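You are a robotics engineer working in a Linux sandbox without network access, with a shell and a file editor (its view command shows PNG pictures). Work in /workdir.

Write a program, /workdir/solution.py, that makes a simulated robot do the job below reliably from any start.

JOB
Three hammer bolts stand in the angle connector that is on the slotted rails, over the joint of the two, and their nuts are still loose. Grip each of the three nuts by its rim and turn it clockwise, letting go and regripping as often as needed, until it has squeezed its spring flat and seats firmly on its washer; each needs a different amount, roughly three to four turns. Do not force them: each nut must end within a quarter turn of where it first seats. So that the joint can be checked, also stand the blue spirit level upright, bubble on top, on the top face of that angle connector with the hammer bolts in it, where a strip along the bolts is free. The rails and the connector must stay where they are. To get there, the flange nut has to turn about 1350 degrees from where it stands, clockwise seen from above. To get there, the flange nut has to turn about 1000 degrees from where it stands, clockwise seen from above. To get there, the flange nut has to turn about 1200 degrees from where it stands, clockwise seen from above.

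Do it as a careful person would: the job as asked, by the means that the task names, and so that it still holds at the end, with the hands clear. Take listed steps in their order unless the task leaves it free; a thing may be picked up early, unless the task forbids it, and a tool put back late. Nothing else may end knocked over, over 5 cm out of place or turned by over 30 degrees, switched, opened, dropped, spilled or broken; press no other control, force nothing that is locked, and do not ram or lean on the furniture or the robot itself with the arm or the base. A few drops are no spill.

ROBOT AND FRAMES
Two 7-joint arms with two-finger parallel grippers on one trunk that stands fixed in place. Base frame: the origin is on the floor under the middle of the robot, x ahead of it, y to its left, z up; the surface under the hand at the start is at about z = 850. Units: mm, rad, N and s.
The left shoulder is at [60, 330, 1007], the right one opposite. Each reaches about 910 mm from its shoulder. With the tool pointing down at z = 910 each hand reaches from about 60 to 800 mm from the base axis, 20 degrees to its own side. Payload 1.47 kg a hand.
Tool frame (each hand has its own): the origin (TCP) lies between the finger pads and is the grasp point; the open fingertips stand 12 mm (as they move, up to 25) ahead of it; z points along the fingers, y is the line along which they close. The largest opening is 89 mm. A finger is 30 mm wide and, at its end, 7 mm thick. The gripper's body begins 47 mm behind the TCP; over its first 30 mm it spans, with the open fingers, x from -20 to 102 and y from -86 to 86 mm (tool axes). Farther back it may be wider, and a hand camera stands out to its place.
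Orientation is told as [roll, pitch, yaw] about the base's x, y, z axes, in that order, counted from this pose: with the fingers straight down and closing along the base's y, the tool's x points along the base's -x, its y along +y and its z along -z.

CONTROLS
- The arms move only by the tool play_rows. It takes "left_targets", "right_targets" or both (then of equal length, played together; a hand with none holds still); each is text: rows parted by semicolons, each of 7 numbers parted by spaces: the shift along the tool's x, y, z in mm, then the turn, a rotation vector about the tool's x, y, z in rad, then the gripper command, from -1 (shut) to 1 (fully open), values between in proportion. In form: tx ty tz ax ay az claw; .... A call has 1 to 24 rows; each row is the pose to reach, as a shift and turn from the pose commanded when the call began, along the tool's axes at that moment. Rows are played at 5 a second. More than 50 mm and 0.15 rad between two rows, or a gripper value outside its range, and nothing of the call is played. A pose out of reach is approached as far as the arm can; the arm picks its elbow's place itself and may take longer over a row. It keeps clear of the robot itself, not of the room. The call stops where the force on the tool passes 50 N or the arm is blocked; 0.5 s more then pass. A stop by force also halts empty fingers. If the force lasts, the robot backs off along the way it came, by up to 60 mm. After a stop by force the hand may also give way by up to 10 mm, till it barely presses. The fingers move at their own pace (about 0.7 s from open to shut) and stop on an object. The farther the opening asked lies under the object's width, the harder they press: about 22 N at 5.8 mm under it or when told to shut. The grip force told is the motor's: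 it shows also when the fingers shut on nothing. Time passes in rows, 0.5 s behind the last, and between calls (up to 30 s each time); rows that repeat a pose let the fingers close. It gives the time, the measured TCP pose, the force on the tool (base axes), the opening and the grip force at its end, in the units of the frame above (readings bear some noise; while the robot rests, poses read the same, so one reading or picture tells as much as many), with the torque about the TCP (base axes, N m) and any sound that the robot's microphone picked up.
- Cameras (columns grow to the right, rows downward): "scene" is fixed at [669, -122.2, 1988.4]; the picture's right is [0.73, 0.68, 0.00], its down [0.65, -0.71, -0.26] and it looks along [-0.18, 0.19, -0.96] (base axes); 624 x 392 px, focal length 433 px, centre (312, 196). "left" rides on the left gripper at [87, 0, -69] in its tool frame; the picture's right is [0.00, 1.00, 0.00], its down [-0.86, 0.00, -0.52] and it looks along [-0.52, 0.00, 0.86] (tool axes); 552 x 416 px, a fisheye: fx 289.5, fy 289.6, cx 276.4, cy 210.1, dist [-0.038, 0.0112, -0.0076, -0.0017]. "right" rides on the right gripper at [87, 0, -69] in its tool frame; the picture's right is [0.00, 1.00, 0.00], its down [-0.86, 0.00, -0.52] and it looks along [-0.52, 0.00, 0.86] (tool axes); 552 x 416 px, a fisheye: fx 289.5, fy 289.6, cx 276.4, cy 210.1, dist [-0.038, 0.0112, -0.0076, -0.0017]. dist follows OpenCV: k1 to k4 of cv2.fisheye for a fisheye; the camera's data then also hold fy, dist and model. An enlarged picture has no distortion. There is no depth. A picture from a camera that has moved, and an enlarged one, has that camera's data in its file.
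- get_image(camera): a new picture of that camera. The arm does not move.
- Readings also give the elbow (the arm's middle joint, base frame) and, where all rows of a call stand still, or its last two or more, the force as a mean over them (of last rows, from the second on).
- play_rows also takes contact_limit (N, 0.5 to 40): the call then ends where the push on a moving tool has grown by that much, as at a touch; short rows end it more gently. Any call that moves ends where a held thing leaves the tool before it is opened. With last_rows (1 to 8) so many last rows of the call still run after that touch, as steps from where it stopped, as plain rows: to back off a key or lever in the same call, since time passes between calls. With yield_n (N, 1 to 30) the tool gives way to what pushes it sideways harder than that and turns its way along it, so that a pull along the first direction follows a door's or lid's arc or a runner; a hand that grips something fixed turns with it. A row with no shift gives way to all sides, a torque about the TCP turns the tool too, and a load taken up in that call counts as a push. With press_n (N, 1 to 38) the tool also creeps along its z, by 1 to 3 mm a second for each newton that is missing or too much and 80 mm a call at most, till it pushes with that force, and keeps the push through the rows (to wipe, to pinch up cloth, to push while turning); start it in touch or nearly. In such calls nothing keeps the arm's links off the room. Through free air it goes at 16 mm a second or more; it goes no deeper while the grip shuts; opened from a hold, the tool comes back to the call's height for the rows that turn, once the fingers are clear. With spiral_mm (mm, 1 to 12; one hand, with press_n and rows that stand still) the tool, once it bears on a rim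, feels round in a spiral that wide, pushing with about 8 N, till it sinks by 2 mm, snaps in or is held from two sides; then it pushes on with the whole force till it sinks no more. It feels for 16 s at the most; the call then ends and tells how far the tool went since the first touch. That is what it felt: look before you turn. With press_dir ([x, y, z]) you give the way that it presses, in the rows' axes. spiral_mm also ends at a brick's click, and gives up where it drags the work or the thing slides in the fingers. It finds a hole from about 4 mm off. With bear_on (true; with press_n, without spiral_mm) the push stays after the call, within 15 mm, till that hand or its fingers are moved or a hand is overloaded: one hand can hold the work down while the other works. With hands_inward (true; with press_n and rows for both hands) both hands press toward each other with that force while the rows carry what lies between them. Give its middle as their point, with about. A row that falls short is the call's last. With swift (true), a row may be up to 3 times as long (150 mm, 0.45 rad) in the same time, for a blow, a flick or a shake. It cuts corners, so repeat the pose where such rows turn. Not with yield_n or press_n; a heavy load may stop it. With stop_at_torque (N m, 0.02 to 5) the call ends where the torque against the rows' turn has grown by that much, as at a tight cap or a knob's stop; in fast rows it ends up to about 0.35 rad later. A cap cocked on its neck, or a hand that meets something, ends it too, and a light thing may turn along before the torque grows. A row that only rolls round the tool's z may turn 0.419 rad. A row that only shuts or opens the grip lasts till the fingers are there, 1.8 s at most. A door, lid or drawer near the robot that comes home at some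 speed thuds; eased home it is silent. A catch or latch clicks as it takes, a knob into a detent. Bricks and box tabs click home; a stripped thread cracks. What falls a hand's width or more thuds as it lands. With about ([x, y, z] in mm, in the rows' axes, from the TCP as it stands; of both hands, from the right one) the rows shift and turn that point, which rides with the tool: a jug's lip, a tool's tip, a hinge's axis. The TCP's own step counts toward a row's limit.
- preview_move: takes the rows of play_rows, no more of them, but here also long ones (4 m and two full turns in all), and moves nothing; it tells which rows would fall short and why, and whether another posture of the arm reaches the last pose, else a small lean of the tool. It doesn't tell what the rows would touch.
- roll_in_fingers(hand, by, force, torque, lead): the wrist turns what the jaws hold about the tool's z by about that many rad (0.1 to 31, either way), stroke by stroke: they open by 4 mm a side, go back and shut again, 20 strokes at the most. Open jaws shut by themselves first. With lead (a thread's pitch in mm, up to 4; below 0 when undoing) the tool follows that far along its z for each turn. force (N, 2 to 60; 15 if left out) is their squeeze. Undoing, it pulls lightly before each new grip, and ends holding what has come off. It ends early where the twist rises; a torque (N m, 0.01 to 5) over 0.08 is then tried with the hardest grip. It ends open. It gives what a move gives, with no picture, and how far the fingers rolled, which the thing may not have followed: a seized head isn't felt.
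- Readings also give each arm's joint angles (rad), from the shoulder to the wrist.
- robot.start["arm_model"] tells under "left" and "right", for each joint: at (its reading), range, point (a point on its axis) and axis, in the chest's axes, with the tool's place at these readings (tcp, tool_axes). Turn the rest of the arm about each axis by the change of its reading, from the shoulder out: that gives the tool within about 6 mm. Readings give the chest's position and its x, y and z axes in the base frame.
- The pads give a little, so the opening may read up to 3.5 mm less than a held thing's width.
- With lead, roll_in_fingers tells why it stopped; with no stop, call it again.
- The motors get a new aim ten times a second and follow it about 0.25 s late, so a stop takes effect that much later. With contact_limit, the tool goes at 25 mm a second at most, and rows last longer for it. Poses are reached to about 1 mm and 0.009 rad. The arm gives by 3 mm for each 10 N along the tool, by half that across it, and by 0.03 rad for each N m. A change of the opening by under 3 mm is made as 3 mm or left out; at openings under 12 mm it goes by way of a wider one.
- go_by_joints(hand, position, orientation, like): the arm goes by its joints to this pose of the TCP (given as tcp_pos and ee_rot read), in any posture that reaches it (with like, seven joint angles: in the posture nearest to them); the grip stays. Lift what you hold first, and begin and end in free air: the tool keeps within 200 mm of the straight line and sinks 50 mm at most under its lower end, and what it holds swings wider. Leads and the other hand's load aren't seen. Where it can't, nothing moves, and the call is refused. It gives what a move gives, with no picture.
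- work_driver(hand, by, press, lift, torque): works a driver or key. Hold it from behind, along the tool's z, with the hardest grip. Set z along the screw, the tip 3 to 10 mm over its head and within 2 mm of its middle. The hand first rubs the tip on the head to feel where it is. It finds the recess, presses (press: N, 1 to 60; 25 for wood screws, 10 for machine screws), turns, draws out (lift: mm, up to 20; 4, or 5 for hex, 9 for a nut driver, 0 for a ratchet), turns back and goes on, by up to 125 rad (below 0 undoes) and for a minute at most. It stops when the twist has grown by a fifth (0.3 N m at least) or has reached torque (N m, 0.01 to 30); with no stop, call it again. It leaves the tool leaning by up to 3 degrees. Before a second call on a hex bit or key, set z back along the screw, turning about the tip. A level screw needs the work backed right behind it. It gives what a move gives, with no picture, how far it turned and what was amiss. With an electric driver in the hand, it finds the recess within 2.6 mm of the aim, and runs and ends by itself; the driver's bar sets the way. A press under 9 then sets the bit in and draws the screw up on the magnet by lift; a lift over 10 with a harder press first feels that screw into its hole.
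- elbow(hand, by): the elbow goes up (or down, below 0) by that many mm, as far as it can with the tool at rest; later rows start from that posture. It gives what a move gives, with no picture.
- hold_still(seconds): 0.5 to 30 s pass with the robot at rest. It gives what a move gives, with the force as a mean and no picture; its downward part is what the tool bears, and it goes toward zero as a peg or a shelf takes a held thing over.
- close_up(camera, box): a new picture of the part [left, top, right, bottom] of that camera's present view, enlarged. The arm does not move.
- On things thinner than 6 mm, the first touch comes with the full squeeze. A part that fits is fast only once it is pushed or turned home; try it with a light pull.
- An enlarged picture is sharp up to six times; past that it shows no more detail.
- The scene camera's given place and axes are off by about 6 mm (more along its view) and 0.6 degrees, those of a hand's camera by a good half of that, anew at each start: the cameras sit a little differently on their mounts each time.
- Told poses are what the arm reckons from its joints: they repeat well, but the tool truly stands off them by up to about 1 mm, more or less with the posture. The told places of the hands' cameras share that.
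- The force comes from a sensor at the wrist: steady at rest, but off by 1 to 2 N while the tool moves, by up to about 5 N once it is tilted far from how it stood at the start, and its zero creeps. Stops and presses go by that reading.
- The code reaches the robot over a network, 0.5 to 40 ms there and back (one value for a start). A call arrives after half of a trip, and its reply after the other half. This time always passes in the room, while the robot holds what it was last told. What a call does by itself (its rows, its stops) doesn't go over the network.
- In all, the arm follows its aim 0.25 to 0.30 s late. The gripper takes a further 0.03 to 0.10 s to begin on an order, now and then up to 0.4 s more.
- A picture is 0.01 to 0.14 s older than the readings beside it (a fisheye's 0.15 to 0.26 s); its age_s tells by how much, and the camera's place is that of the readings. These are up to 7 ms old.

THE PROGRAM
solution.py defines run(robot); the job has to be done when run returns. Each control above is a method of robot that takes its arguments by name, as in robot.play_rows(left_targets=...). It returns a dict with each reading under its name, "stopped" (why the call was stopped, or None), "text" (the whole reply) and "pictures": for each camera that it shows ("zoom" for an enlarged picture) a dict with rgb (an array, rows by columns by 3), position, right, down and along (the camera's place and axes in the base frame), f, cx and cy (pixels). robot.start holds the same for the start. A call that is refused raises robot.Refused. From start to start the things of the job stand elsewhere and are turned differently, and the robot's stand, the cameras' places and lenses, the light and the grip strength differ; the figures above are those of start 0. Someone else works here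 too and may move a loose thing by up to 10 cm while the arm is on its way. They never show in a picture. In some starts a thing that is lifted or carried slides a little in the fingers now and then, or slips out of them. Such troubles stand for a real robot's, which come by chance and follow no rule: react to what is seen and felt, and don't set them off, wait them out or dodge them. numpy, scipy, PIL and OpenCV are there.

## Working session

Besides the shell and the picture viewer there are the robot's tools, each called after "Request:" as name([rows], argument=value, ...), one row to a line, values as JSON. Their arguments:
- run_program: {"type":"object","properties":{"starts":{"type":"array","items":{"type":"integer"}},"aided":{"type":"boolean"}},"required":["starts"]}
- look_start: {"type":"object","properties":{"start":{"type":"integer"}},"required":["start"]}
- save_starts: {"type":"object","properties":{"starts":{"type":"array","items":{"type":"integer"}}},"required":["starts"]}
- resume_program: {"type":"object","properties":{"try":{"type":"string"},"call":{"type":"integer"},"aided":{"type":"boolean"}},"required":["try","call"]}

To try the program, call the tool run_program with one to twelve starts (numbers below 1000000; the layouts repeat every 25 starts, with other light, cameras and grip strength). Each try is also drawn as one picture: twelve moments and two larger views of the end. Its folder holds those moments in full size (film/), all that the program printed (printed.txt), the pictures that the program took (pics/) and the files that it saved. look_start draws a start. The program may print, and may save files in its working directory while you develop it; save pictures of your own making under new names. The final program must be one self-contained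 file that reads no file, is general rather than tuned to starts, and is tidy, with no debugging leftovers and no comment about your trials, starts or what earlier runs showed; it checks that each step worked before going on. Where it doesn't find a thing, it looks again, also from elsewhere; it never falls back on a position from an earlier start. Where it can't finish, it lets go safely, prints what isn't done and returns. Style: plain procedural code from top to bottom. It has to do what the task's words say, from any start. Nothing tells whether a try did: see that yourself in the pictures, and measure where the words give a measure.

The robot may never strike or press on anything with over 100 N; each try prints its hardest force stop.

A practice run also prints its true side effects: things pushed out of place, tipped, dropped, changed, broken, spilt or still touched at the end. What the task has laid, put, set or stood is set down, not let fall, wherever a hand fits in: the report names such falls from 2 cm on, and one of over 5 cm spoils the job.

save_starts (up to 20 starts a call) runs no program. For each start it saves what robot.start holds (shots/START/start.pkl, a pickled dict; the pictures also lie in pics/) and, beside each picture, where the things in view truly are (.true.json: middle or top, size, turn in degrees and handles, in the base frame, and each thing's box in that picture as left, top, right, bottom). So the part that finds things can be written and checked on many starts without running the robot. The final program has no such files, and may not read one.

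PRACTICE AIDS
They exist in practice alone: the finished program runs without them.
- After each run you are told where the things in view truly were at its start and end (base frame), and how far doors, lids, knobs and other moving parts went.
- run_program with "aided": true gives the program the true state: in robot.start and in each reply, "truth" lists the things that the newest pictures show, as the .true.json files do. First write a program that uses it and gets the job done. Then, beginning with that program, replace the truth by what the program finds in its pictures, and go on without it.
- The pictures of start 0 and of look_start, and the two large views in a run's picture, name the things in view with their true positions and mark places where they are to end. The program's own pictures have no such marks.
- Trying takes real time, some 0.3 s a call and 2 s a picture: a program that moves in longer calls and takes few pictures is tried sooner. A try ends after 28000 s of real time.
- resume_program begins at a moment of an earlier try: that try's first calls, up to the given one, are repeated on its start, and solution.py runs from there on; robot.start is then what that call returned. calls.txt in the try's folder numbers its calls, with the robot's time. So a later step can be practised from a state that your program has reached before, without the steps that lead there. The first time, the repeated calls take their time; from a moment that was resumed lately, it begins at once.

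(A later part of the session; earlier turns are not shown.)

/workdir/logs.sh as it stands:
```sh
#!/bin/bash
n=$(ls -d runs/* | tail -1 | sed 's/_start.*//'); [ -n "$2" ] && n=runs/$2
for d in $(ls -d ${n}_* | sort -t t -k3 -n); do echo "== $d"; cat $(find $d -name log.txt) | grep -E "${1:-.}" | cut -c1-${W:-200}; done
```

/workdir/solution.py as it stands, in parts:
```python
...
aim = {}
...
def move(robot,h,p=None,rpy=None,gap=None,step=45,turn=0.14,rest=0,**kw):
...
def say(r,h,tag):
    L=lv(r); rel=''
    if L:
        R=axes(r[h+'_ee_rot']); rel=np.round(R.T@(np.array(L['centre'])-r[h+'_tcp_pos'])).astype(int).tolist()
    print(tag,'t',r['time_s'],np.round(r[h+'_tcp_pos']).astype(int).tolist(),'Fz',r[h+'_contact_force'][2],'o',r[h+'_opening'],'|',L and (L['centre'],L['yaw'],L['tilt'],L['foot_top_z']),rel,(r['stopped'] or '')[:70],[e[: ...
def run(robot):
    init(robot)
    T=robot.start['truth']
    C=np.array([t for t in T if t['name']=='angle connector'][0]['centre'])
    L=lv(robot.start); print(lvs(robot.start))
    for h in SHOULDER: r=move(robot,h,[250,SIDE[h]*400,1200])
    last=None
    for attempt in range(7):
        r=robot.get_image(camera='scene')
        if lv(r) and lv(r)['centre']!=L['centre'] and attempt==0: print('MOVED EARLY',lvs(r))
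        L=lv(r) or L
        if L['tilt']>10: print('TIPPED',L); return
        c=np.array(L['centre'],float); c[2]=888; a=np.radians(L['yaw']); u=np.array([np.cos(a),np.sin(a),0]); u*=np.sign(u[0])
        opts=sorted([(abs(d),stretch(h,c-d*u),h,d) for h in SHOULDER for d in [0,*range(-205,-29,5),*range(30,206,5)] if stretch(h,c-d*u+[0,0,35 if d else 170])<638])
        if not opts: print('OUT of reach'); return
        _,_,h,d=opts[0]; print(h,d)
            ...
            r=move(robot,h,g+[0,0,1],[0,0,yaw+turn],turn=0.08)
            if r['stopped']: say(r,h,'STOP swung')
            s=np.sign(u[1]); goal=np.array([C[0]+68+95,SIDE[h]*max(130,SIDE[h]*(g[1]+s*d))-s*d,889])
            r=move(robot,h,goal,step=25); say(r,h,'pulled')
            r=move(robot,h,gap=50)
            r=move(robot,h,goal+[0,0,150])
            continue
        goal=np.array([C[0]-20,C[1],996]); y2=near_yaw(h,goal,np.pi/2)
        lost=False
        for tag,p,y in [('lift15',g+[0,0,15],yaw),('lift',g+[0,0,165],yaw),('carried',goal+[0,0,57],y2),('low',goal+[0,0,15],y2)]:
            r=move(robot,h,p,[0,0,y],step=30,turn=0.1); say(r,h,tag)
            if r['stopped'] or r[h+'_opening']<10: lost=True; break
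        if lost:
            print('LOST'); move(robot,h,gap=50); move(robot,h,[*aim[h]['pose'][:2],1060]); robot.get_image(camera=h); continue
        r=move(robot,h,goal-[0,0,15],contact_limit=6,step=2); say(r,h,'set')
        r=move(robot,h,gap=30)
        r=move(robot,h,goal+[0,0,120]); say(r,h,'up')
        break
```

Request:
run_program(starts=[1,2,3,5,6,7,8,9,10,11,12,13], aided=true)

```text
start 1: the program ran to its end; ended at 38 s after 25 calls; force stops 0; side effects: none; picture: runs/009_start1/film.png
truly, at the start (base frame, mm): flange nut middle [453.0, -152.0, 975.0], turned to 700.0 degrees (shut 0.0, open 2051.0); flange nut middle [451.0, -52.0, 974.0], turned to 1050.0 degrees (shut 0.0, open 2051.0); flange nut middle [450.0, 48.0, 975.0], turned to 850.0 degrees (shut 0.0, open 2051.0); spirit level middle [714.0, -64.0, 876.0], turned 45.0 degrees; angle connector middle [434.0, 23.0, 916.0], turned 90.0 degrees; sprung washer middle [450.0, 48.0, 961.0], slid to 8.0 (shut 0.0, open 18.0); hammer bolt middle [450.0, 48.0, 965.0], turned 90.0 degrees; sprung washer middle [451.0, -52.0, 961.0], slid to 8.0 (shut 0.0, open 18.0); hammer bolt middle [451.0, -52.0, 965.0], turned 91.0 degrees; sprung washer middle [453.0, -152.0, 961.0], slid to 8.0 (shut 0.0, open 18.0); hammer bolt middle [453.0, -152.0, 965.0], turned 91.0 degrees; slotted rail middle [450.0, 291.0, 900.0], turned 90.0 degrees
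truly, at the end (base frame, mm): flange nut middle [453.0, -152.0, 975.0], turned to 700.0 degrees (shut 0.0, open 2051.0); flange nut middle [451.0, -52.0, 974.0], turned to 1050.0 degrees (shut 0.0, open 2051.0); flange nut middle [450.0, 48.0, 975.0], turned to 850.0 degrees (shut 0.0, open 2051.0); spirit level middle [414.0, 22.0, 984.0], turned 90.0 degrees; angle connector middle [434.0, 23.0, 916.0], turned 90.0 degrees; sprung washer middle [450.0, 48.0, 961.0], slid to 8.0 (shut 0.0, open 18.0); hammer bolt middle [450.0, 48.0, 965.0], turned 90.0 degrees; sprung washer middle [451.0, -52.0, 961.0], slid to 8.0 (shut 0.0, open 18.0); hammer bolt middle [451.0, -52.0, 965.0], turned 91.0 degrees; sprung washer middle [453.0, -152.0, 961.0], slid to 8.0 (shut 0.0, open 18.0); hammer bolt middle [453.0, -152.0, 965.0], turned 91.0 degrees; slotted rail middle [450.0, 291.0, 900.0], turned 90.0 degrees; slotted rail middle [455.0, -292.0, 900.0], turned 91.0 degrees
truly, parts that move: flange nut turns from 0 (shut) to 2051 (open) degrees: 700 at the start, 700 to 700 on the way, 700 at the end; flange nut turns from 0 (shut) to 2051 (open) degrees: 1050 at the start, 1050 to 1050 on the way, 1050 at the end; flange nut turns from 0 (shut) to 2051 (open) degrees: 850 at the start, 850 to 850 on the way, 850 at the end; sprung washer slides from 0 (shut) to 18 (open) mm: 8 at the start, -0 to 8 on the way, 8 at the end; direction switch slides from -5 (shut) to 5 (open) mm: 5 at the start, 5 to 5 on the way, 5 at the end; pack release key slides from 0 (shut) to 4 (open) mm: -0 at the start, -0 to -0 on the way, -0 at the end; flange nut turns from 0 (shut) to 3703 (open) degrees: -0 at the start, -0 to -0 on the way, -0 at the end

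start 2: the program ran to its end; ended at 43 s after 25 calls; force stops 0; side effects: none; picture: runs/009_start2/film.png
truly, at the start (base frame, mm): flange nut middle [403.0, -102.0, 975.0], turned to 700.0 degrees (shut 0.0, open 2051.0); flange nut middle [401.0, -2.0, 974.0], turned to 1050.0 degrees (shut 0.0, open 2051.0); flange nut middle [400.0, 98.0, 975.0], turned to 850.0 degrees (shut 0.0, open 2051.0); spirit level middle [810.0, 142.0, 876.0], turned -13.0 degrees; angle connector middle [384.0, 73.0, 916.0], turned 90.0 degrees; sprung washer middle [400.0, 98.0, 961.0], slid to 8.0 (shut 0.0, open 18.0); hammer bolt middle [400.0, 98.0, 965.0], turned 90.0 degrees; sprung washer middle [401.0, -2.0, 961.0], slid to 8.0 (shut 0.0, open 18.0); hammer bolt middle [401.0, -2.0, 965.0], turned 91.0 degrees; sprung washer middle [403.0, -102.0, 961.0], slid to 8.0 (shut 0.0, open 18.0); slotted rail middle [400.0, 341.0, 900.0], turned 90.0 degrees; hammer bolt middle [403.0, -102.0, 965.0], turned 91.0 degrees; slotted rail middle [405.0, -242.0, 900.0], turned 91.0 degrees
truly, at the end (base frame, mm): flange nut middle [403.0, -102.0, 975.0], turned to 700.0 degrees (shut 0.0, open 2051.0); flange nut middle [401.0, -2.0, 974.0], turned to 1050.0 degrees (shut 0.0, open 2051.0); flange nut middle [400.0, 98.0, 975.0], turned to 850.0 degrees (shut 0.0, open 2051.0); spirit level middle [364.0, 73.0, 984.0], turned -90.0 degrees; angle connector middle [384.0, 73.0, 916.0], turned 90.0 degrees; sprung washer middle [400.0, 98.0, 961.0], slid to 8.0 (shut 0.0, open 18.0); hammer bolt middle [400.0, 98.0, 965.0], turned 90.0 degrees; sprung washer middle [401.0, -2.0, 961.0], slid to 8.0 (shut 0.0, open 18.0); hammer bolt middle [401.0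, -2.0, 965.0], turned 91.0 degrees; sprung washer middle [403.0, -102.0, 961.0], slid to 8.0 (shut 0.0, open 18.0); hammer bolt middle [403.0, -102.0, 965.0], turned 91.0 degrees; slotted rail middle [400.0, 341.0, 900.0], turned 90.0 degrees; direction switch middle [516.0, -573.0, 1013.0], slid to 5.0 (shut -5.0, open 5.0); slotted rail middle [405.0, -242.0, 900.0], turned 91.0 degrees; impact wrench middle [527.0, -579.0, 993.0], turned -95.0 degrees; pack release key middle [472.0, -574.0, 921.0], slid to -0.0 (shut 0.0, open 4.0)
truly, parts that move: flange nut turns from 0 (shut) to 2051 (open) degrees: 700 at the start, 700 to 700 on the way, 700 at the end; flange nut turns from 0 (shut) to 2051 (open) degrees: 1050 at the start, 1050 to 1050 on the way, 1050 at the end; flange nut turns from 0 (shut) to 2051 (open) degrees: 850 at the start, 850 to 850 on the way, 850 at the end; sprung washer slides from 0 (shut) to 18 (open) mm: 8 at the start, 8 to 8 on the way, 8 at the end; direction switch slides from -5 (shut) to 5 (open) mm: 5 at the start, 5 to 5 on the way, 5 at the end; wrench trigger slides from 0 (shut) to 8 (open) mm: -0 at the start, -0 to -0 on the way, -0 at the end; pack release key slides from 0 (shut) to 4 (open) mm: -0 at the start, -0 to -0 on the way, -0 at the end

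start 3: the program ran to its end; ended at 38 s after 25 calls; force stops 0; side effects: none; picture: runs/009_start3/film.png
truly, at the start (base frame, mm): flange nut middle [453.0, -2.0, 975.0], turned to 700.0 degrees (shut 0.0, open 2051.0); flange nut middle [451.0, 98.0, 974.0], turned to 1050.0 degrees (shut 0.0, open 2051.0); flange nut middle [450.0, 198.0, 975.0], turned to 850.0 degrees (shut 0.0, open 2051.0); spirit level middle [809.0, 230.0, 876.0], turned -65.0 degrees; angle connector middle [434.0, 173.0, 916.0], turned 90.0 degrees; sprung washer middle [453.0, -2.0, 961.0], slid to 8.0 (shut 0.0, open 18.0); hammer bolt middle [453.0, -2.0, 965.0], turned 91.0 degrees; sprung washer middle [451.0, 98.0, 961.0], slid to 8.0 (shut 0.0, open 18.0); hammer bolt middle [451.0, 98.0, 965.0], turned 91.0 degrees; sprung washer middle [450.0, 198.0, 961.0], slid to 8.0 (shut 0.0, open 18.0); hammer bolt middle [450.0, 198.0, 965.0], turned 90.0 degrees; slotted rail middle [455.0, -142.0, 900.0], turned 91.0 degrees; slotted rail middle [450.0, 441.0, 900.0], turned 90.0 degrees
truly, at the end (base frame, mm): flange nut middle [453.0, -2.0, 975.0], turned to 700.0 degrees (shut 0.0, open 2051.0); flange nut middle [451.0, 98.0, 974.0], turned to 1050.0 degrees (shut 0.0, open 2051.0); flange nut middle [450.0, 198.0, 975.0], turned to 850.0 degrees (shut 0.0, open 2051.0); spirit level middle [415.0, 174.0, 984.0], turned -90.0 degrees; angle connector middle [434.0, 173.0, 916.0], turned 90.0 degrees; sprung washer middle [450.0, 198.0, 961.0], slid to 8.0 (shut 0.0, open 18.0); hammer bolt middle [450.0, 198.0, 965.0], turned 90.0 degrees; sprung washer middle [451.0, 98.0, 961.0], slid to 8.0 (shut 0.0, open 18.0); hammer bolt middle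 [451.0, 98.0, 965.0], turned 91.0 degrees; sprung washer middle [453.0, -2.0, 961.0], slid to 8.0 (shut 0.0, open 18.0); hammer bolt middle [453.0, -2.0, 965.0], turned 91.0 degrees; slotted rail middle [450.0, 441.0, 900.0], turned 90.0 degrees; impact wrench middle [577.0, -479.0, 993.0], turned -95.0 degrees; slotted rail middle [455.0, -142.0, 900.0], turned 91.0 degrees; pack release key middle [522.0, -474.0, 921.0], slid to -0.0 (shut 0.0, open 4.0)
truly, parts that move: flange nut turns from 0 (shut) to 2051 (open) degrees: 700 at the start, 700 to 700 on the way, 700 at the end; flange nut turns from 0 (shut) to 2051 (open) degrees: 1050 at the start, 1050 to 1050 on the way, 1050 at the end; flange nut turns from 0 (shut) to 2051 (open) degrees: 850 at the start, 850 to 850 on the way, 850 at the end; sprung washer slides from 0 (shut) to 18 (open) mm: 8 at the start, 8 to 8 on the way, 8 at the end; direction switch slides from -5 (shut) to 5 (open) mm: 5 at the start, 5 to 5 on the way, 5 at the end; pack release key slides from 0 (shut) to 4 (open) mm: -0 at the start, -0 to -0 on the way, -0 at the end; wrench trigger slides from 0 (shut) to 8 (open) mm: -0 at the start, -0 to -0 on the way, -0 at the end

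start 5: the program ran to its end; ended at 19 s after 14 calls; force stops 0; side effects: spirit level tipped; spirit level was dropped, not set down; picture: runs/009_start5/film.png
truly, at the start (base frame, mm): flange nut middle [403.0, -102.0, 975.0], turned to 700.0 degrees (shut 0.0, open 2051.0); flange nut middle [401.0, -2.0, 974.0], turned to 1050.0 degrees (shut 0.0, open 2051.0); flange nut middle [400.0, 98.0, 975.0], turned to 850.0 degrees (shut 0.0, open 2051.0); spirit level middle [628.0, 37.0, 876.0], turned -88.0 degrees; angle connector middle [384.0, 73.0, 916.0], turned 90.0 degrees; sprung washer middle [403.0, -102.0, 961.0], slid to 8.0 (shut 0.0, open 18.0); sprung washer middle [400.0, 98.0, 961.0], slid to 8.0 (shut 0.0, open 18.0); hammer bolt middle [403.0, -102.0, 965.0], turned 91.0 degrees; hammer bolt middle [400.0, 98.0, 965.0], turned 90.0 degrees; sprung washer middle [401.0, -2.0, 961.0], slid to 8.0 (shut 0.0, open 18.0); hammer bolt middle [401.0, -2.0, 965.0], turned 91.0 degrees; slotted rail middle [405.0, -242.0, 900.0], turned 91.0 degrees; slotted rail middle [400.0, 341.0, 900.0], turned 90.0 degrees
truly, at the end (base frame, mm): flange nut middle [403.0, -102.0, 975.0], turned to 700.0 degrees (shut 0.0, open 2051.0); flange nut middle [401.0, -2.0, 974.0], turned to 1050.0 degrees (shut 0.0, open 2051.0); flange nut middle [400.0, 98.0, 975.0], turned to 850.0 degrees (shut 0.0, open 2051.0); spirit level middle [677.0, 38.0, 861.0], turned -89.0 degrees; angle connector middle [384.0, 73.0, 916.0], turned 90.0 degrees; sprung washer middle [401.0, -2.0, 961.0], slid to 8.0 (shut 0.0, open 18.0); hammer bolt middle [401.0, -2.0, 965.0], turned 91.0 degrees; sprung washer middle [400.0, 98.0, 961.0], slid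 to 8.0 (shut 0.0, open 18.0); hammer bolt middle [400.0, 98.0, 965.0], turned 90.0 degrees; sprung washer middle [403.0, -102.0, 961.0], slid to 8.0 (shut 0.0, open 18.0); hammer bolt middle [403.0, -102.0, 965.0], turned 91.0 degrees; direction switch middle [516.0, -573.0, 1013.0], slid to 5.0 (shut -5.0, open 5.0); slotted rail middle [405.0, -242.0, 900.0], turned 91.0 degrees; impact wrench middle [527.0, -579.0, 993.0], turned -95.0 degrees; pack release key middle [472.0, -574.0, 921.0], slid to -0.0 (shut 0.0, open 4.0); slotted rail middle [400.0, 341.0, 900.0], turned 90.0 degrees
truly, parts that move: flange nut turns from 0 (shut) to 2051 (open) degrees: 700 at the start, 700 to 700 on the way, 700 at the end; flange nut turns from 0 (shut) to 2051 (open) degrees: 1050 at the start, 1050 to 1050 on the way, 1050 at the end; flange nut turns from 0 (shut) to 2051 (open) degrees: 850 at the start, 850 to 850 on the way, 850 at the end; sprung washer slides from 0 (shut) to 18 (open) mm: 8 at the start, 8 to 8 on the way, 8 at the end; direction switch slides from -5 (shut) to 5 (open) mm: 5 at the start, 5 to 5 on the way, 5 at the end; wrench trigger slides from 0 (shut) to 8 (open) mm: -0 at the start, -0 to -0 on the way, -0 at the end; pack release key slides from 0 (shut) to 4 (open) mm: -0 at the start, -0 to -0 on the way, -0 at the end

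start 6: the program ran to its end; ended at 39 s after 25 calls; force stops 0; side effects: none; picture: runs/009_start6/film.png
truly, at the start (base frame, mm): flange nut middle [503.0, -102.0, 975.0], turned to 700.0 degrees (shut 0.0, open 2051.0); flange nut middle [501.0, -2.0, 974.0], turned to 1050.0 degrees (shut 0.0, open 2051.0); flange nut middle [500.0, 98.0, 975.0], turned to 850.0 degrees (shut 0.0, open 2051.0); spirit level middle [803.0, 104.0, 876.0], turned -6.0 degrees; angle connector middle [484.0, 73.0, 916.0], turned 90.0 degrees; sprung washer middle [500.0, 98.0, 961.0], slid to 8.0 (shut 0.0, open 18.0); hammer bolt middle [500.0, 98.0, 965.0], turned 90.0 degrees; sprung washer middle [501.0, -2.0, 961.0], slid to 8.0 (shut 0.0, open 18.0); hammer bolt middle [501.0, -2.0, 965.0], turned 91.0 degrees; sprung washer middle [503.0, -102.0, 961.0], slid to 8.0 (shut 0.0, open 18.0); hammer bolt middle [503.0, -102.0, 965.0], turned 91.0 degrees; slotted rail middle [500.0, 341.0, 900.0], turned 90.0 degrees
truly, at the end (base frame, mm): flange nut middle [503.0, -102.0, 975.0], turned to 700.0 degrees (shut 0.0, open 2051.0); flange nut middle [501.0, -2.0, 974.0], turned to 1050.0 degrees (shut 0.0, open 2051.0); flange nut middle [500.0, 98.0, 975.0], turned to 850.0 degrees (shut 0.0, open 2051.0); spirit level middle [464.0, 72.0, 984.0], turned -90.0 degrees; angle connector middle [484.0, 73.0, 916.0], turned 90.0 degrees; sprung washer middle [500.0, 98.0, 961.0], slid to 8.0 (shut 0.0, open 18.0); hammer bolt middle [500.0, 98.0, 965.0], turned 90.0 degrees; sprung washer middle [501.0, -2.0, 961.0], slid to 8.0 (shut 0.0, open 18.0); sprung washer middle [503.0, -102.0, 961.0], slid to 8.0 (shut 0.0, open 18.0); slotted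 rail middle [500.0, 341.0, 900.0], turned 90.0 degrees; slotted rail middle [505.0, -242.0, 900.0], turned 91.0 degrees
truly, parts that move: flange nut turns from 0 (shut) to 2051 (open) degrees: 700 at the start, 700 to 700 on the way, 700 at the end; flange nut turns from 0 (shut) to 2051 (open) degrees: 1050 at the start, 1050 to 1050 on the way, 1050 at the end; flange nut turns from 0 (shut) to 2051 (open) degrees: 850 at the start, 850 to 850 on the way, 850 at the end; sprung washer slides from 0 (shut) to 18 (open) mm: 8 at the start, 8 to 8 on the way, 8 at the end; direction switch slides from -5 (shut) to 5 (open) mm: 5 at the start, 5 to 5 on the way, 5 at the end

start 7: the program ran to its end; ended at 43 s after 25 calls; force stops 0; side effects: none; picture: runs/009_start7/film.png
truly, at the start (base frame, mm): flange nut middle [503.0, -102.0, 975.0], turned to 700.0 degrees (shut 0.0, open 2051.0); flange nut middle [501.0, -2.0, 974.0], turned to 1050.0 degrees (shut 0.0, open 2051.0); flange nut middle [500.0, 98.0, 975.0], turned to 850.0 degrees (shut 0.0, open 2051.0); spirit level middle [794.0, 110.0, 876.0], turned -33.0 degrees; angle connector middle [484.0, 73.0, 916.0], turned 90.0 degrees; sprung washer middle [503.0, -102.0, 961.0], slid to 8.0 (shut 0.0, open 18.0); hammer bolt middle [503.0, -102.0, 965.0], turned 91.0 degrees; sprung washer middle [501.0, -2.0, 961.0], slid to 8.0 (shut 0.0, open 18.0); hammer bolt middle [501.0, -2.0, 965.0], turned 91.0 degrees; sprung washer middle [500.0, 98.0, 961.0], slid to 8.0 (shut 0.0, open 18.0); hammer bolt middle [500.0, 98.0, 965.0], turned 90.0 degrees; slotted rail middle [505.0, -242.0, 900.0], turned 91.0 degrees
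truly, at the end (base frame, mm): flange nut middle [503.0, -102.0, 975.0], turned to 700.0 degrees (shut 0.0, open 2051.0); flange nut middle [501.0, -2.0, 974.0], turned to 1050.0 degrees (shut 0.0, open 2051.0); flange nut middle [500.0, 98.0, 975.0], turned to 850.0 degrees (shut 0.0, open 2051.0); spirit level middle [464.0, 73.0, 984.0], turned -90.0 degrees; angle connector middle [484.0, 73.0, 916.0], turned 90.0 degrees; sprung washer middle [500.0, 98.0, 961.0], slid to 8.0 (shut 0.0, open 18.0); hammer bolt middle [500.0, 98.0, 965.0], turned 90.0 degrees; sprung washer middle [501.0, -2.0, 961.0], slid to 8.0 (shut 0.0, open 18.0); sprung washer middle [503.0, -102.0, 961.0], slid to 8.0 (shut 0.0, open 18.0); slotted rail middle [500.0, 341.0, 900.0], turned 90.0 degrees; slotted rail middle [505.0, -242.0, 900.0], turned 91.0 degrees
truly, parts that move: flange nut turns from 0 (shut) to 2051 (open) degrees: 700 at the start, 700 to 700 on the way, 700 at the end; flange nut turns from 0 (shut) to 2051 (open) degrees: 1050 at the start, 1050 to 1050 on the way, 1050 at the end; flange nut turns from 0 (shut) to 2051 (open) degrees: 850 at the start, 850 to 850 on the way, 850 at the end; sprung washer slides from 0 (shut) to 18 (open) mm: 8 at the start, 8 to 8 on the way, 8 at the end; direction switch slides from -5 (shut) to 5 (open) mm: 5 at the start, 5 to 5 on the way, 5 at the end

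start 8: the program ran to its end; ended at 48 s after 26 calls; force stops 0; side effects: none; picture: runs/009_start8/film.png
truly, at the start (base frame, mm): flange nut middle [503.0, -2.0, 975.0], turned to 700.0 degrees (shut 0.0, open 2051.0); flange nut middle [501.0, 98.0, 974.0], turned to 1050.0 degrees (shut 0.0, open 2051.0); flange nut middle [500.0, 198.0, 975.0], turned to 850.0 degrees (shut 0.0, open 2051.0); spirit level middle [778.0, 250.0, 876.0], turned -144.0 degrees; angle connector middle [484.0, 173.0, 916.0], turned 90.0 degrees; sprung washer middle [500.0, 198.0, 961.0], slid to 8.0 (shut 0.0, open 18.0); hammer bolt middle [500.0, 198.0, 965.0], turned 90.0 degrees; sprung washer middle [503.0, -2.0, 961.0], slid to 8.0 (shut 0.0, open 18.0); hammer bolt middle [503.0, -2.0, 965.0], turned 91.0 degrees; sprung washer middle [501.0, 98.0, 961.0], slid to 8.0 (shut 0.0, open 18.0); hammer bolt middle [501.0, 98.0, 965.0], turned 91.0 degrees; slotted rail middle [505.0, -142.0, 900.0], turned 91.0 degrees
truly, at the end (base frame, mm): flange nut middle [503.0, -2.0, 975.0], turned to 700.0 degrees (shut 0.0, open 2051.0); spirit level middle [464.0, 174.0, 984.0], turned -90.0 degrees; angle connector middle [484.0, 173.0, 916.0], turned 90.0 degrees; sprung washer middle [503.0, -2.0, 961.0], slid to 8.0 (shut 0.0, open 18.0); slotted rail middle [500.0, 441.0, 900.0], turned 90.0 degrees; slotted rail middle [505.0, -142.0, 900.0], turned 91.0 degrees; impact wrench middle [627.0, -479.0, 993.0], turned -95.0 degrees; pack release key middle [572.0, -474.0, 921.0], slid to -0.0 (shut 0.0, open 4.0)
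truly, parts that move: flange nut turns from 0 (shut) to 2051 (open) degrees: 700 at the start, 700 to 700 on the way, 700 at the end; flange nut turns from 0 (shut) to 2051 (open) degrees: 1050 at the start, 1050 to 1050 on the way, 1050 at the end; flange nut turns from 0 (shut) to 2051 (open) degrees: 850 at the start, 850 to 850 on the way, 850 at the end; sprung washer slides from 0 (shut) to 18 (open) mm: 8 at the start, 8 to 8 on the way, 8 at the end; direction switch slides from -5 (shut) to 5 (open) mm: 5 at the start, 5 to 5 on the way, 5 at the end; pack release key slides from 0 (shut) to 4 (open) mm: -0 at the start, -0 to -0 on the way, -0 at the end; wrench trigger slides from 0 (shut) to 8 (open) mm: -0 at the start, -0 to -0 on the way, -0 at the end; flange nut turns from 0 (shut) to 2051 (open) degrees: 700 at the start, 700 to 700 on the way, 700 at the end

start 9: the program ran to its end; ended at 26 s after 15 calls; force stops 0; side effects: none; picture: runs/009_start9/film.png
truly, at the start (base frame, mm): flange nut middle [453.0, -52.0, 975.0], turned to 700.0 degrees (shut 0.0, open 2051.0); flange nut middle [451.0, 48.0, 974.0], turned to 1050.0 degrees (shut 0.0, open 2051.0); flange nut middle [450.0, 148.0, 975.0], turned to 850.0 degrees (shut 0.0, open 2051.0); spirit level middle [601.0, -37.0, 876.0], turned 87.0 degrees; angle connector middle [434.0, 123.0, 916.0], turned 90.0 degrees; sprung washer middle [453.0, -52.0, 961.0], slid to 8.0 (shut 0.0, open 18.0); hammer bolt middle [453.0, -52.0, 965.0], turned 91.0 degrees; sprung washer middle [450.0, 148.0, 961.0], slid to 8.0 (shut 0.0, open 18.0); hammer bolt middle [450.0, 148.0, 965.0], turned 90.0 degrees; sprung washer middle [451.0, 48.0, 961.0], slid to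 8.0 (shut 0.0, open 18.0); hammer bolt middle [451.0, 48.0, 965.0], turned 91.0 degrees; slotted rail middle [455.0, -192.0, 900.0], turned 91.0 degrees
truly, at the end (base frame, mm): flange nut middle [453.0, -52.0, 975.0], turned to 700.0 degrees (shut 0.0, open 2051.0); flange nut middle [451.0, 48.0, 974.0], turned to 1050.0 degrees (shut 0.0, open 2051.0); flange nut middle [450.0, 148.0, 975.0], turned to 850.0 degrees (shut 0.0, open 2051.0); spirit level middle [414.0, 124.0, 984.0], turned 90.0 degrees; angle connector middle [434.0, 123.0, 916.0], turned 90.0 degrees; sprung washer middle [450.0, 148.0, 961.0], slid to 8.0 (shut 0.0, open 18.0); hammer bolt middle [450.0, 148.0, 965.0], turned 90.0 degrees; sprung washer middle [451.0, 48.0, 961.0], slid to 8.0 (shut 0.0, open 18.0); hammer bolt middle [451.0, 48.0, 965.0], turned 91.0 degrees; sprung washer middle [453.0, -52.0, 961.0], slid to 8.0 (shut 0.0, open 18.0); hammer bolt middle [453.0, -52.0, 965.0], turned 91.0 degrees; slotted rail middle [450.0, 391.0, 900.0], turned 90.0 degrees; slotted rail middle [455.0, -192.0, 900.0], turned 91.0 degrees
truly, parts that move: flange nut turns from 0 (shut) to 2051 (open) degrees: 700 at the start, 700 to 700 on the way, 700 at the end; flange nut turns from 0 (shut) to 2051 (open) degrees: 1050 at the start, 1050 to 1050 on the way, 1050 at the end; flange nut turns from 0 (shut) to 2051 (open) degrees: 850 at the start, 850 to 850 on the way, 850 at the end; sprung washer slides from 0 (shut) to 18 (open) mm: 8 at the start, -0 to 8 on the way, 8 at the end; direction switch slides from -5 (shut) to 5 (open) mm: 5 at the start, 5 to 5 on the way, 5 at the end; pack release key slides from 0 (shut) to 4 (open) mm: -0 at the start, -0 to -0 on the way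, -0 at the end; wrench trigger slides from 0 (shut) to 8 (open) mm: -0 at the start, -0 to -0 on the way, -0 at the end; flange nut turns from 0 (shut) to 3703 (open) degrees: -0 at the start, -0 to -0 on the way, -0 at the end

start 10: the program ran to its end; ended at 40 s after 25 calls; force stops 0; side effects: none; picture: runs/009_start10/film.png
truly, at the start (base frame, mm): flange nut middle [503.0, -102.0, 975.0], turned to 700.0 degrees (shut 0.0, open 2051.0); flange nut middle [501.0, -2.0, 974.0], turned to 1050.0 degrees (shut 0.0, open 2051.0); flange nut middle [500.0, 98.0, 975.0], turned to 850.0 degrees (shut 0.0, open 2051.0); spirit level middle [780.0, 131.0, 876.0], turned -37.0 degrees; angle connector middle [484.0, 73.0, 916.0], turned 90.0 degrees; sprung washer middle [503.0, -102.0, 961.0], slid to 8.0 (shut 0.0, open 18.0); hammer bolt middle [503.0, -102.0, 965.0], turned 91.0 degrees; sprung washer middle [501.0, -2.0, 961.0], slid to 8.0 (shut 0.0, open 18.0); hammer bolt middle [501.0, -2.0, 965.0], turned 91.0 degrees; sprung washer middle [500.0, 98.0, 961.0], slid to 8.0 (shut 0.0, open 18.0); hammer bolt middle [500.0, 98.0, 965.0], turned 90.0 degrees; slotted rail middle [505.0, -242.0, 900.0], turned 91.0 degrees; slotted rail middle [500.0, 341.0, 900.0], turned 90.0 degrees
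truly, at the end (base frame, mm): flange nut middle [503.0, -102.0, 975.0], turned to 700.0 degrees (shut 0.0, open 2051.0); flange nut middle [501.0, -2.0, 974.0], turned to 1050.0 degrees (shut 0.0, open 2051.0); flange nut middle [500.0, 98.0, 975.0], turned to 850.0 degrees (shut 0.0, open 2051.0); spirit level middle [464.0, 73.0, 984.0], turned -90.0 degrees; angle connector middle [484.0, 73.0, 916.0], turned 90.0 degrees; sprung washer middle [500.0, 98.0, 961.0], slid to 8.0 (shut 0.0, open 18.0); hammer bolt middle [500.0, 98.0, 965.0], turned 90.0 degrees; sprung washer middle [501.0, -2.0, 961.0], slid to 8.0 (shut 0.0, open 18.0); sprung washer middle [503.0, -102.0, 961.0], slid to 8.0 (shut 0.0, open 18.0); slotted rail middle [500.0, 341.0, 900.0], turned 90.0 degrees; slotted rail middle [505.0, -242.0, 900.0], turned 91.0 degrees
truly, parts that move: flange nut turns from 0 (shut) to 2051 (open) degrees: 700 at the start, 700 to 700 on the way, 700 at the end; flange nut turns from 0 (shut) to 2051 (open) degrees: 1050 at the start, 1050 to 1050 on the way, 1050 at the end; flange nut turns from 0 (shut) to 2051 (open) degrees: 850 at the start, 850 to 850 on the way, 850 at the end; sprung washer slides from 0 (shut) to 18 (open) mm: 8 at the start, 8 to 8 on the way, 8 at the end; direction switch slides from -5 (shut) to 5 (open) mm: 5 at the start, 5 to 5 on the way, 5 at the end

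start 11: the program ran to its end; ended at 42 s after 25 calls; force stops 0; side effects: none; picture: runs/009_start11/film.png
truly, at the start (base frame, mm): flange nut middle [453.0, -152.0, 975.0], turned to 700.0 degrees (shut 0.0, open 2051.0); flange nut middle [451.0, -52.0, 974.0], turned to 1050.0 degrees (shut 0.0, open 2051.0); flange nut middle [450.0, 48.0, 975.0], turned to 850.0 degrees (shut 0.0, open 2051.0); spirit level middle [770.0, -134.0, 876.0], turned -154.0 degrees; angle connector middle [434.0, 23.0, 916.0], turned 90.0 degrees; sprung washer middle [450.0, 48.0, 961.0], slid to 8.0 (shut 0.0, open 18.0); hammer bolt middle [450.0, 48.0, 965.0], turned 90.0 degrees; sprung washer middle [451.0, -52.0, 961.0], slid to 8.0 (shut 0.0, open 18.0); hammer bolt middle [451.0, -52.0, 965.0], turned 91.0 degrees; sprung washer middle [453.0, -152.0, 961.0], slid to 8.0 (shut 0.0, open 18.0); hammer bolt middle [453.0, -152.0, 965.0], turned 91.0 degrees; slotted rail middle [450.0, 291.0, 900.0], turned 90.0 degrees; slotted rail middle [455.0, -292.0, 900.0], turned 91.0 degrees
truly, at the end (base frame, mm): flange nut middle [453.0, -152.0, 975.0], turned to 700.0 degrees (shut 0.0, open 2051.0); flange nut middle [451.0, -52.0, 974.0], turned to 1050.0 degrees (shut 0.0, open 2051.0); flange nut middle [450.0, 48.0, 975.0], turned to 850.0 degrees (shut 0.0, open 2051.0); spirit level middle [415.0, 23.0, 984.0], turned -90.0 degrees; angle connector middle [434.0, 23.0, 916.0], turned 90.0 degrees; sprung washer middle [450.0, 48.0, 961.0], slid to 8.0 (shut 0.0, open 18.0); hammer bolt middle [450.0, 48.0, 965.0], turned 90.0 degrees; sprung washer middle [451.0, -52.0, 961.0], slid to 8.0 (shut 0.0, open 18.0); hammer bolt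 middle [451.0, -52.0, 965.0], turned 91.0 degrees; sprung washer middle [453.0, -152.0, 961.0], slid to 8.0 (shut 0.0, open 18.0); hammer bolt middle [453.0, -152.0, 965.0], turned 91.0 degrees; slotted rail middle [450.0, 291.0, 900.0], turned 90.0 degrees; slotted rail middle [455.0, -292.0, 900.0], turned 91.0 degrees
truly, parts that move: flange nut turns from 0 (shut) to 2051 (open) degrees: 700 at the start, 700 to 700 on the way, 700 at the end; flange nut turns from 0 (shut) to 2051 (open) degrees: 1050 at the start, 1050 to 1050 on the way, 1050 at the end; flange nut turns from 0 (shut) to 2051 (open) degrees: 850 at the start, 850 to 850 on the way, 850 at the end; sprung washer slides from 0 (shut) to 18 (open) mm: 8 at the start, -0 to 8 on the way, 8 at the end; direction switch slides from -5 (shut) to 5 (open) mm: 5 at the start, 5 to 5 on the way, 5 at the end; pack release key slides from 0 (shut) to 4 (open) mm: -0 at the start, -0 to -0 on the way, -0 at the end; flange nut turns from 0 (shut) to 3703 (open) degrees: -0 at the start, -0 to -0 on the way, -0 at the end; flange nut turns from 0 (shut) to 3703 (open) degrees: -0 at the start, -0 to -0 on the way, -0 at the end

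start 12: the program ran to its end; ended at 60 s after 37 calls; force stops 0; side effects: none; picture: runs/009_start12/film.png
truly, at the start (base frame, mm): flange nut middle [453.0, -52.0, 975.0], turned to 700.0 degrees (shut 0.0, open 2051.0); flange nut middle [451.0, 48.0, 974.0], turned to 1050.0 degrees (shut 0.0, open 2051.0); flange nut middle [450.0, 148.0, 975.0], turned to 850.0 degrees (shut 0.0, open 2051.0); spirit level middle [761.0, 126.0, 876.0], turned -157.0 degrees; angle connector middle [434.0, 123.0, 916.0], turned 90.0 degrees; sprung washer middle [450.0, 148.0, 961.0], slid to 8.0 (shut 0.0, open 18.0); hammer bolt middle [450.0, 148.0, 965.0], turned 90.0 degrees; sprung washer middle [451.0, 48.0, 961.0], slid to 8.0 (shut 0.0, open 18.0); hammer bolt middle [451.0, 48.0, 965.0], turned 91.0 degrees; sprung washer middle [453.0, -52.0, 961.0], slid to 8.0 (shut 0.0, open 18.0); hammer bolt middle [453.0, -52.0, 965.0], turned 91.0 degrees; slotted rail middle [450.0, 391.0, 900.0], turned 90.0 degrees; slotted rail middle [455.0, -192.0, 900.0], turned 91.0 degrees
truly, at the end (base frame, mm): flange nut middle [453.0, -52.0, 975.0], turned to 700.0 degrees (shut 0.0, open 2051.0); flange nut middle [451.0, 48.0, 974.0], turned to 1050.0 degrees (shut 0.0, open 2051.0); flange nut middle [450.0, 148.0, 975.0], turned to 850.0 degrees (shut 0.0, open 2051.0); spirit level middle [414.0, 123.0, 984.0], turned -90.0 degrees; angle connector middle [434.0, 123.0, 916.0], turned 90.0 degrees; sprung washer middle [450.0, 148.0, 961.0], slid to 8.0 (shut 0.0, open 18.0); hammer bolt middle [450.0, 148.0, 965.0], turned 90.0 degrees; sprung washer middle [451.0, 48.0, 961.0], slid to 8.0 (shut 0.0, open 18.0); hammer bolt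 middle [451.0, 48.0, 965.0], turned 91.0 degrees; sprung washer middle [453.0, -52.0, 961.0], slid to 8.0 (shut 0.0, open 18.0); hammer bolt middle [453.0, -52.0, 965.0], turned 91.0 degrees; slotted rail middle [450.0, 391.0, 900.0], turned 90.0 degrees; slotted rail middle [455.0, -192.0, 900.0], turned 91.0 degrees; impact wrench middle [577.0, -529.0, 993.0], turned -95.0 degrees; pack release key middle [522.0, -524.0, 921.0], slid to -0.0 (shut 0.0, open 4.0)
truly, parts that move: flange nut turns from 0 (shut) to 2051 (open) degrees: 700 at the start, 700 to 700 on the way, 700 at the end; flange nut turns from 0 (shut) to 2051 (open) degrees: 1050 at the start, 1050 to 1050 on the way, 1050 at the end; flange nut turns from 0 (shut) to 2051 (open) degrees: 850 at the start, 850 to 850 on the way, 850 at the end; sprung washer slides from 0 (shut) to 18 (open) mm: 8 at the start, 8 to 8 on the way, 8 at the end; direction switch slides from -5 (shut) to 5 (open) mm: 5 at the start, 5 to 5 on the way, 5 at the end; pack release key slides from 0 (shut) to 4 (open) mm: -0 at the start, -0 to -0 on the way, -0 at the end; wrench trigger slides from 0 (shut) to 8 (open) mm: -0 at the start, -0 to -0 on the way, -0 at the end

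start 13: the program ran to its end; ended at 26 s after 15 calls; force stops 0; side effects: none; picture: runs/009_start13/film.png
truly, at the start (base frame, mm): flange nut middle [403.0, -52.0, 975.0], turned to 700.0 degrees (shut 0.0, open 2051.0); flange nut middle [401.0, 48.0, 974.0], turned to 1050.0 degrees (shut 0.0, open 2051.0); flange nut middle [400.0, 148.0, 975.0], turned to 850.0 degrees (shut 0.0, open 2051.0); spirit level middle [599.0, 272.0, 876.0], turned -64.0 degrees; angle connector middle [384.0, 123.0, 916.0], turned 90.0 degrees; sprung washer middle [403.0, -52.0, 961.0], slid to 8.0 (shut 0.0, open 18.0); hammer bolt middle [403.0, -52.0, 965.0], turned 91.0 degrees; sprung washer middle [401.0, 48.0, 961.0], slid to 8.0 (shut 0.0, open 18.0); hammer bolt middle [401.0, 48.0, 965.0], turned 91.0 degrees; sprung washer middle [400.0, 148.0, 961.0], slid to 8.0 (shut 0.0, open 18.0); hammer bolt middle [400.0, 148.0, 965.0], turned 90.0 degrees; slotted rail middle [405.0, -192.0, 900.0], turned 91.0 degrees; slotted rail middle [400.0, 391.0, 900.0], turned 90.0 degrees
truly, at the end (base frame, mm): flange nut middle [403.0, -52.0, 975.0], turned to 700.0 degrees (shut 0.0, open 2051.0); flange nut middle [401.0, 48.0, 974.0], turned to 1050.0 degrees (shut 0.0, open 2051.0); flange nut middle [400.0, 148.0, 975.0], turned to 850.0 degrees (shut 0.0, open 2051.0); spirit level middle [365.0, 124.0, 984.0], turned -90.0 degrees; angle connector middle [384.0, 123.0, 916.0], turned 90.0 degrees; sprung washer middle [400.0, 148.0, 961.0], slid to 8.0 (shut 0.0, open 18.0); hammer bolt middle [400.0, 148.0, 965.0], turned 90.0 degrees; sprung washer middle [401.0, 48.0, 961.0], slid to 8.0 (shut 0.0, open 18.0); hammer bolt middle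 [401.0, 48.0, 965.0], turned 91.0 degrees; sprung washer middle [403.0, -52.0, 961.0], slid to 8.0 (shut 0.0, open 18.0); hammer bolt middle [403.0, -52.0, 965.0], turned 91.0 degrees; slotted rail middle [400.0, 391.0, 900.0], turned 90.0 degrees; impact wrench middle [527.0, -529.0, 993.0], turned -95.0 degrees; pack release key middle [472.0, -524.0, 921.0], slid to -0.0 (shut 0.0, open 4.0); slotted rail middle [405.0, -192.0, 900.0], turned 91.0 degrees; battery pack middle [524.0, -529.0, 888.0], turned -95.0 degrees
truly, parts that move: flange nut turns from 0 (shut) to 2051 (open) degrees: 700 at the start, 700 to 700 on the way, 700 at the end; flange nut turns from 0 (shut) to 2051 (open) degrees: 1050 at the start, 1050 to 1050 on the way, 1050 at the end; flange nut turns from 0 (shut) to 2051 (open) degrees: 850 at the start, 850 to 850 on the way, 850 at the end; sprung washer slides from 0 (shut) to 18 (open) mm: 8 at the start, 8 to 8 on the way, 8 at the end; direction switch slides from -5 (shut) to 5 (open) mm: 5 at the start, 5 to 5 on the way, 5 at the end; wrench trigger slides from 0 (shut) to 8 (open) mm: -0 at the start, -0 to -0 on the way, -0 at the end; pack release key slides from 0 (shut) to 4 (open) mm: -0 at the start, -0 to -0 on the way, -0 at the end; deep socket turns from 0 (shut) to 360 (open) degrees: -0 at the start, -0 to -0 on the way, -0 at the end
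```

```bash
cd /workdir; ./logs.sh 'MOVED|LOST|TIPPED|OUT|STOP|left the|^up|^set|^low'
```

```text
== runs/009_start1
low t 33.3 [414, 22, 1010] Fz -3.9 o 22.1 | ([414.0, 22.0, 999.0], 90.0, 1, [971.0, 1027.0]) [0, 0, 12]  
set t 35.9 [414, 22, 996] Fz -2.3 o 22.1 | ([414.0, 22.0, 984.0], 90.0, 0, [958.0, 1010.0]) [0, 0, 12] stopped in row 10 (right hand): the force on the tool changed by as mu 
up t 38.0 [414, 22, 1116] Fz -0.3 o 29.5 | ([414.0, 22.0, 984.0], 90.0, 0, [958.0, 1010.0]) [-1, -1, 131]  
== runs/009_start2
low t 38.0 [364, 73, 1011] Fz -4.1 o 22.0 | ([364.0, 73.0, 998.0], -90.0, 0, [972.0, 1025.0]) [0, 0, 13]  
set t 40.5 [364, 72, 996] Fz -2.6 o 22.0 | ([364.0, 73.0, 984.0], -90.0, 0, [958.0, 1010.0]) [-1, 0, 13] stopped in row 10 (left hand): the force on the tool changed by as muc 
up t 42.7 [364, 73, 1116] Fz 0.0 o 29.5 | ([364.0, 73.0, 984.0], -90.0, 0, [958.0, 1010.0]) [0, 0, 132]  
== runs/009_start3
low t 32.9 [413, 172, 1010] Fz -4.6 o 22.0 | ([414.0, 173.0, 998.0], -90.0, 0, [971.0, 1026.0]) [0, -1, 13]  
set t 35.6 [414, 173, 996] Fz -3.1 o 22.0 | ([414.0, 174.0, 984.0], -90.0, 0, [958.0, 1010.0]) [-1, 0, 12] stopped in row 11 (left hand): the force on the tool changed by as muc 
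up t 37.7 [413, 172, 1117] Fz 0.0 o 29.5 | ([415.0, 174.0, 984.0], -90.0, 0, [958.0, 1010.0]) [-2, -2, 133]  
== runs/009_start5
lift t 17.3 [628, 36, 1054] Fz 0.1 o 0.0 | ([677.0, 38.0, 861.0], -89.0, 90, [850.0, 872.0]) [1, -48, 193] stopped in row 5 (left hand): the held thing left the tool; the comman ['heard: thud']
LOST
TIPPED {'name': 'spirit level', 'centre': [677.0, 38.0, 861.0], 'size': [450.0, 22.0, 52.0], 'yaw': -89.0, 'tilt': 90, 'foot_top_z': [850.0, 872.0]}
== runs/009_start6
low t 35.3 [464, 73, 1011] Fz -3.8 o 22.0 | ([464.0, 73.0, 987.0], -90.0, 0, [960.0, 1013.0]) [0, 0, 24]  
set t 36.7 [464, 73, 1008] Fz -3.1 o 22.0 | ([464.0, 72.0, 984.0], -90.0, 0, [958.0, 1010.0]) [1, 0, 24] stopped in row 4 (left hand): the force on the tool changed by as much 
up t 38.8 [463, 74, 1116] Fz -0.6 o 29.6 | ([464.0, 72.0, 984.0], -90.0, 0, [958.0, 1010.0]) [1, -1, 132]  
== runs/009_start7
low t 38.0 [464, 73, 1010] Fz -3.8 o 22.0 | ([464.0, 73.0, 998.0], -90.0, 0, [972.0, 1025.0]) [0, 0, 12]  
set t 40.7 [464, 73, 996] Fz -2.2 o 22.0 | ([464.0, 73.0, 984.0], -90.0, 0, [958.0, 1010.0]) [0, 0, 11] stopped in row 11 (left hand): the force on the tool changed by as muc 
up t 42.8 [464, 74, 1116] Fz 0.1 o 29.7 | ([464.0, 73.0, 984.0], -90.0, 0, [958.0, 1010.0]) [1, 0, 132]  
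== runs/009_start8
low t 42.2 [464, 174, 1011] Fz -3.8 o 22.0 | ([463.0, 175.0, 999.0], -90.0, 0, [972.0, 1025.0]) [-1, 1, 12]  
set t 44.9 [464, 174, 996] Fz -2.4 o 22.0 | ([464.0, 174.0, 984.0], -90.0, 0, [958.0, 1010.0]) [-1, 0, 12] stopped in row 11 (left hand): the force on the tool changed by as muc 
up t 47.6 [464, 172, 1116] Fz -0.2 o 29.5 | ([464.0, 174.0, 984.0], -90.0, 0, [958.0, 1010.0]) [-2, 0, 131]  
== runs/009_start9
low t 21.3 [414, 123, 1010] Fz -3.8 o 21.9 | ([414.0, 123.0, 997.0], 90.0, 0, [970.0, 1024.0]) [0, 0, 13]  
set t 23.9 [414, 124, 996] Fz -2.1 o 21.9 | ([414.0, 124.0, 984.0], 90.0, 0, [958.0, 1010.0]) [0, 0, 13] stopped in row 10 (right hand): the force on the tool changed by as mu 
up t 26.0 [414, 123, 1116] Fz -0.3 o 29.7 | ([414.0, 124.0, 984.0], 90.0, 0, [958.0, 1010.0]) [2, 0, 132]  
== runs/009_start10
low t 34.6 [464, 73, 1010] Fz -3.7 o 22.0 | ([464.0, 72.0, 999.0], -90.0, 0, [972.0, 1025.0]) [1, 0, 11]  
set t 37.2 [464, 73, 996] Fz -2.6 o 22.0 | ([464.0, 73.0, 984.0], -90.0, 0, [958.0, 1010.0]) [0, 0, 12] stopped in row 11 (left hand): the force on the tool changed by as muc 
up t 39.9 [463, 74, 1116] Fz -0.1 o 29.6 | ([464.0, 73.0, 984.0], -90.0, 0, [958.0, 1010.0]) [0, -1, 132]  
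== runs/009_start11
low t 36.6 [414, 23, 1011] Fz -4.1 o 22.1 | ([414.0, 23.0, 999.0], -90.0, 0, [973.0, 1026.0]) [0, 0, 12]  
set t 39.4 [415, 23, 996] Fz -2.9 o 22.1 | ([415.0, 23.0, 984.0], -90.0, 0, [958.0, 1010.0]) [0, 0, 12] stopped in row 11 (right hand): the force on the tool changed by as mu 
up t 41.7 [414, 23, 1116] Fz -0.2 o 29.6 | ([415.0, 23.0, 984.0], -90.0, 0, [958.0, 1010.0]) [0, 1, 132]  
== runs/009_start12
lift t 41.9 [596, 157, 1017] Fz 0.2 o 0.0 | ([597.0, 156.0, 876.0], -90.0, 0, [850.0, 902.0]) [1, -1, 141] stopped in row 4 (left hand): the held thing left the tool; the comman 
LOST
low t 55.5 [414, 123, 1011] Fz -3.4 o 22.1 | ([414.0, 123.0, 996.0], -90.0, 0, [970.0, 1023.0]) [0, 0, 15]  
set t 57.9 [414, 123, 999] Fz -2.5 o 22.1 | ([414.0, 123.0, 984.0], -90.0, 0, [958.0, 1010.0]) [0, 0, 15] stopped in row 9 (left hand): the force on the tool changed by as much 
up t 60.0 [414, 123, 1115] Fz -0.2 o 29.6 | ([414.0, 123.0, 984.0], -90.0, 0, [958.0, 1010.0]) [0, 0, 131]  
== runs/009_start13
low t 21.4 [364, 122, 1010] Fz -3.8 o 22.1 | ([365.0, 123.0, 998.0], -90.0, 0, [971.0, 1026.0]) [-1, -1, 12]  
set t 24.0 [364, 123, 996] Fz -2.2 o 22.1 | ([365.0, 124.0, 984.0], -90.0, 0, [958.0, 1010.0]) [-1, -1, 12] stopped in row 11 (left hand): the force on the tool changed by as muc 
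up t 26.2 [364, 124, 1116] Fz 0.1 o 29.6 | ([365.0, 124.0, 984.0], -90.0, 0, [958.0, 1010.0]) [-1, -1, 132]  
```

```bash
cd /workdir; python3 - <<'EOF'
s=open('solution.py').read()
i=s.index("        lost=False")
s=s[:i]+'''        lost=False
        for tag,p,y in [('lift',g+[0,0,170],yaw),('carried',goal+[0,0,62],y2),('low',goal+[0,0,25],y2),('rise',goal+[0,0,62],y2),('back',g+[0,0,170],yaw),('lower',g+[0,0,25],yaw)]:
            r=move(robot,h,p,[0,0,y],step=15,turn=0.08); say(r,h,tag)
            if r['stopped'] or r[h+'_opening']<10: lost=True; break
        if lost:
            say(r,h,'LOST %d %s'%(attempt,tag)); move(robot,h,gap=50); move(robot,h,[*aim[h]['pose'][:2],1060]); robot.get_image(camera=h); continue
        r=move(robot,h,g-[0,0,15],contact_limit=6,step=2); say(r,h,'set')
        r=move(robot,h,gap=40)
        r=move(robot,h,g+[0,0,120])
'''
s=s.replace("range(7)","range(4)")
open('solution.py','w').write(s)
EOF
```

```text
(no output)
```

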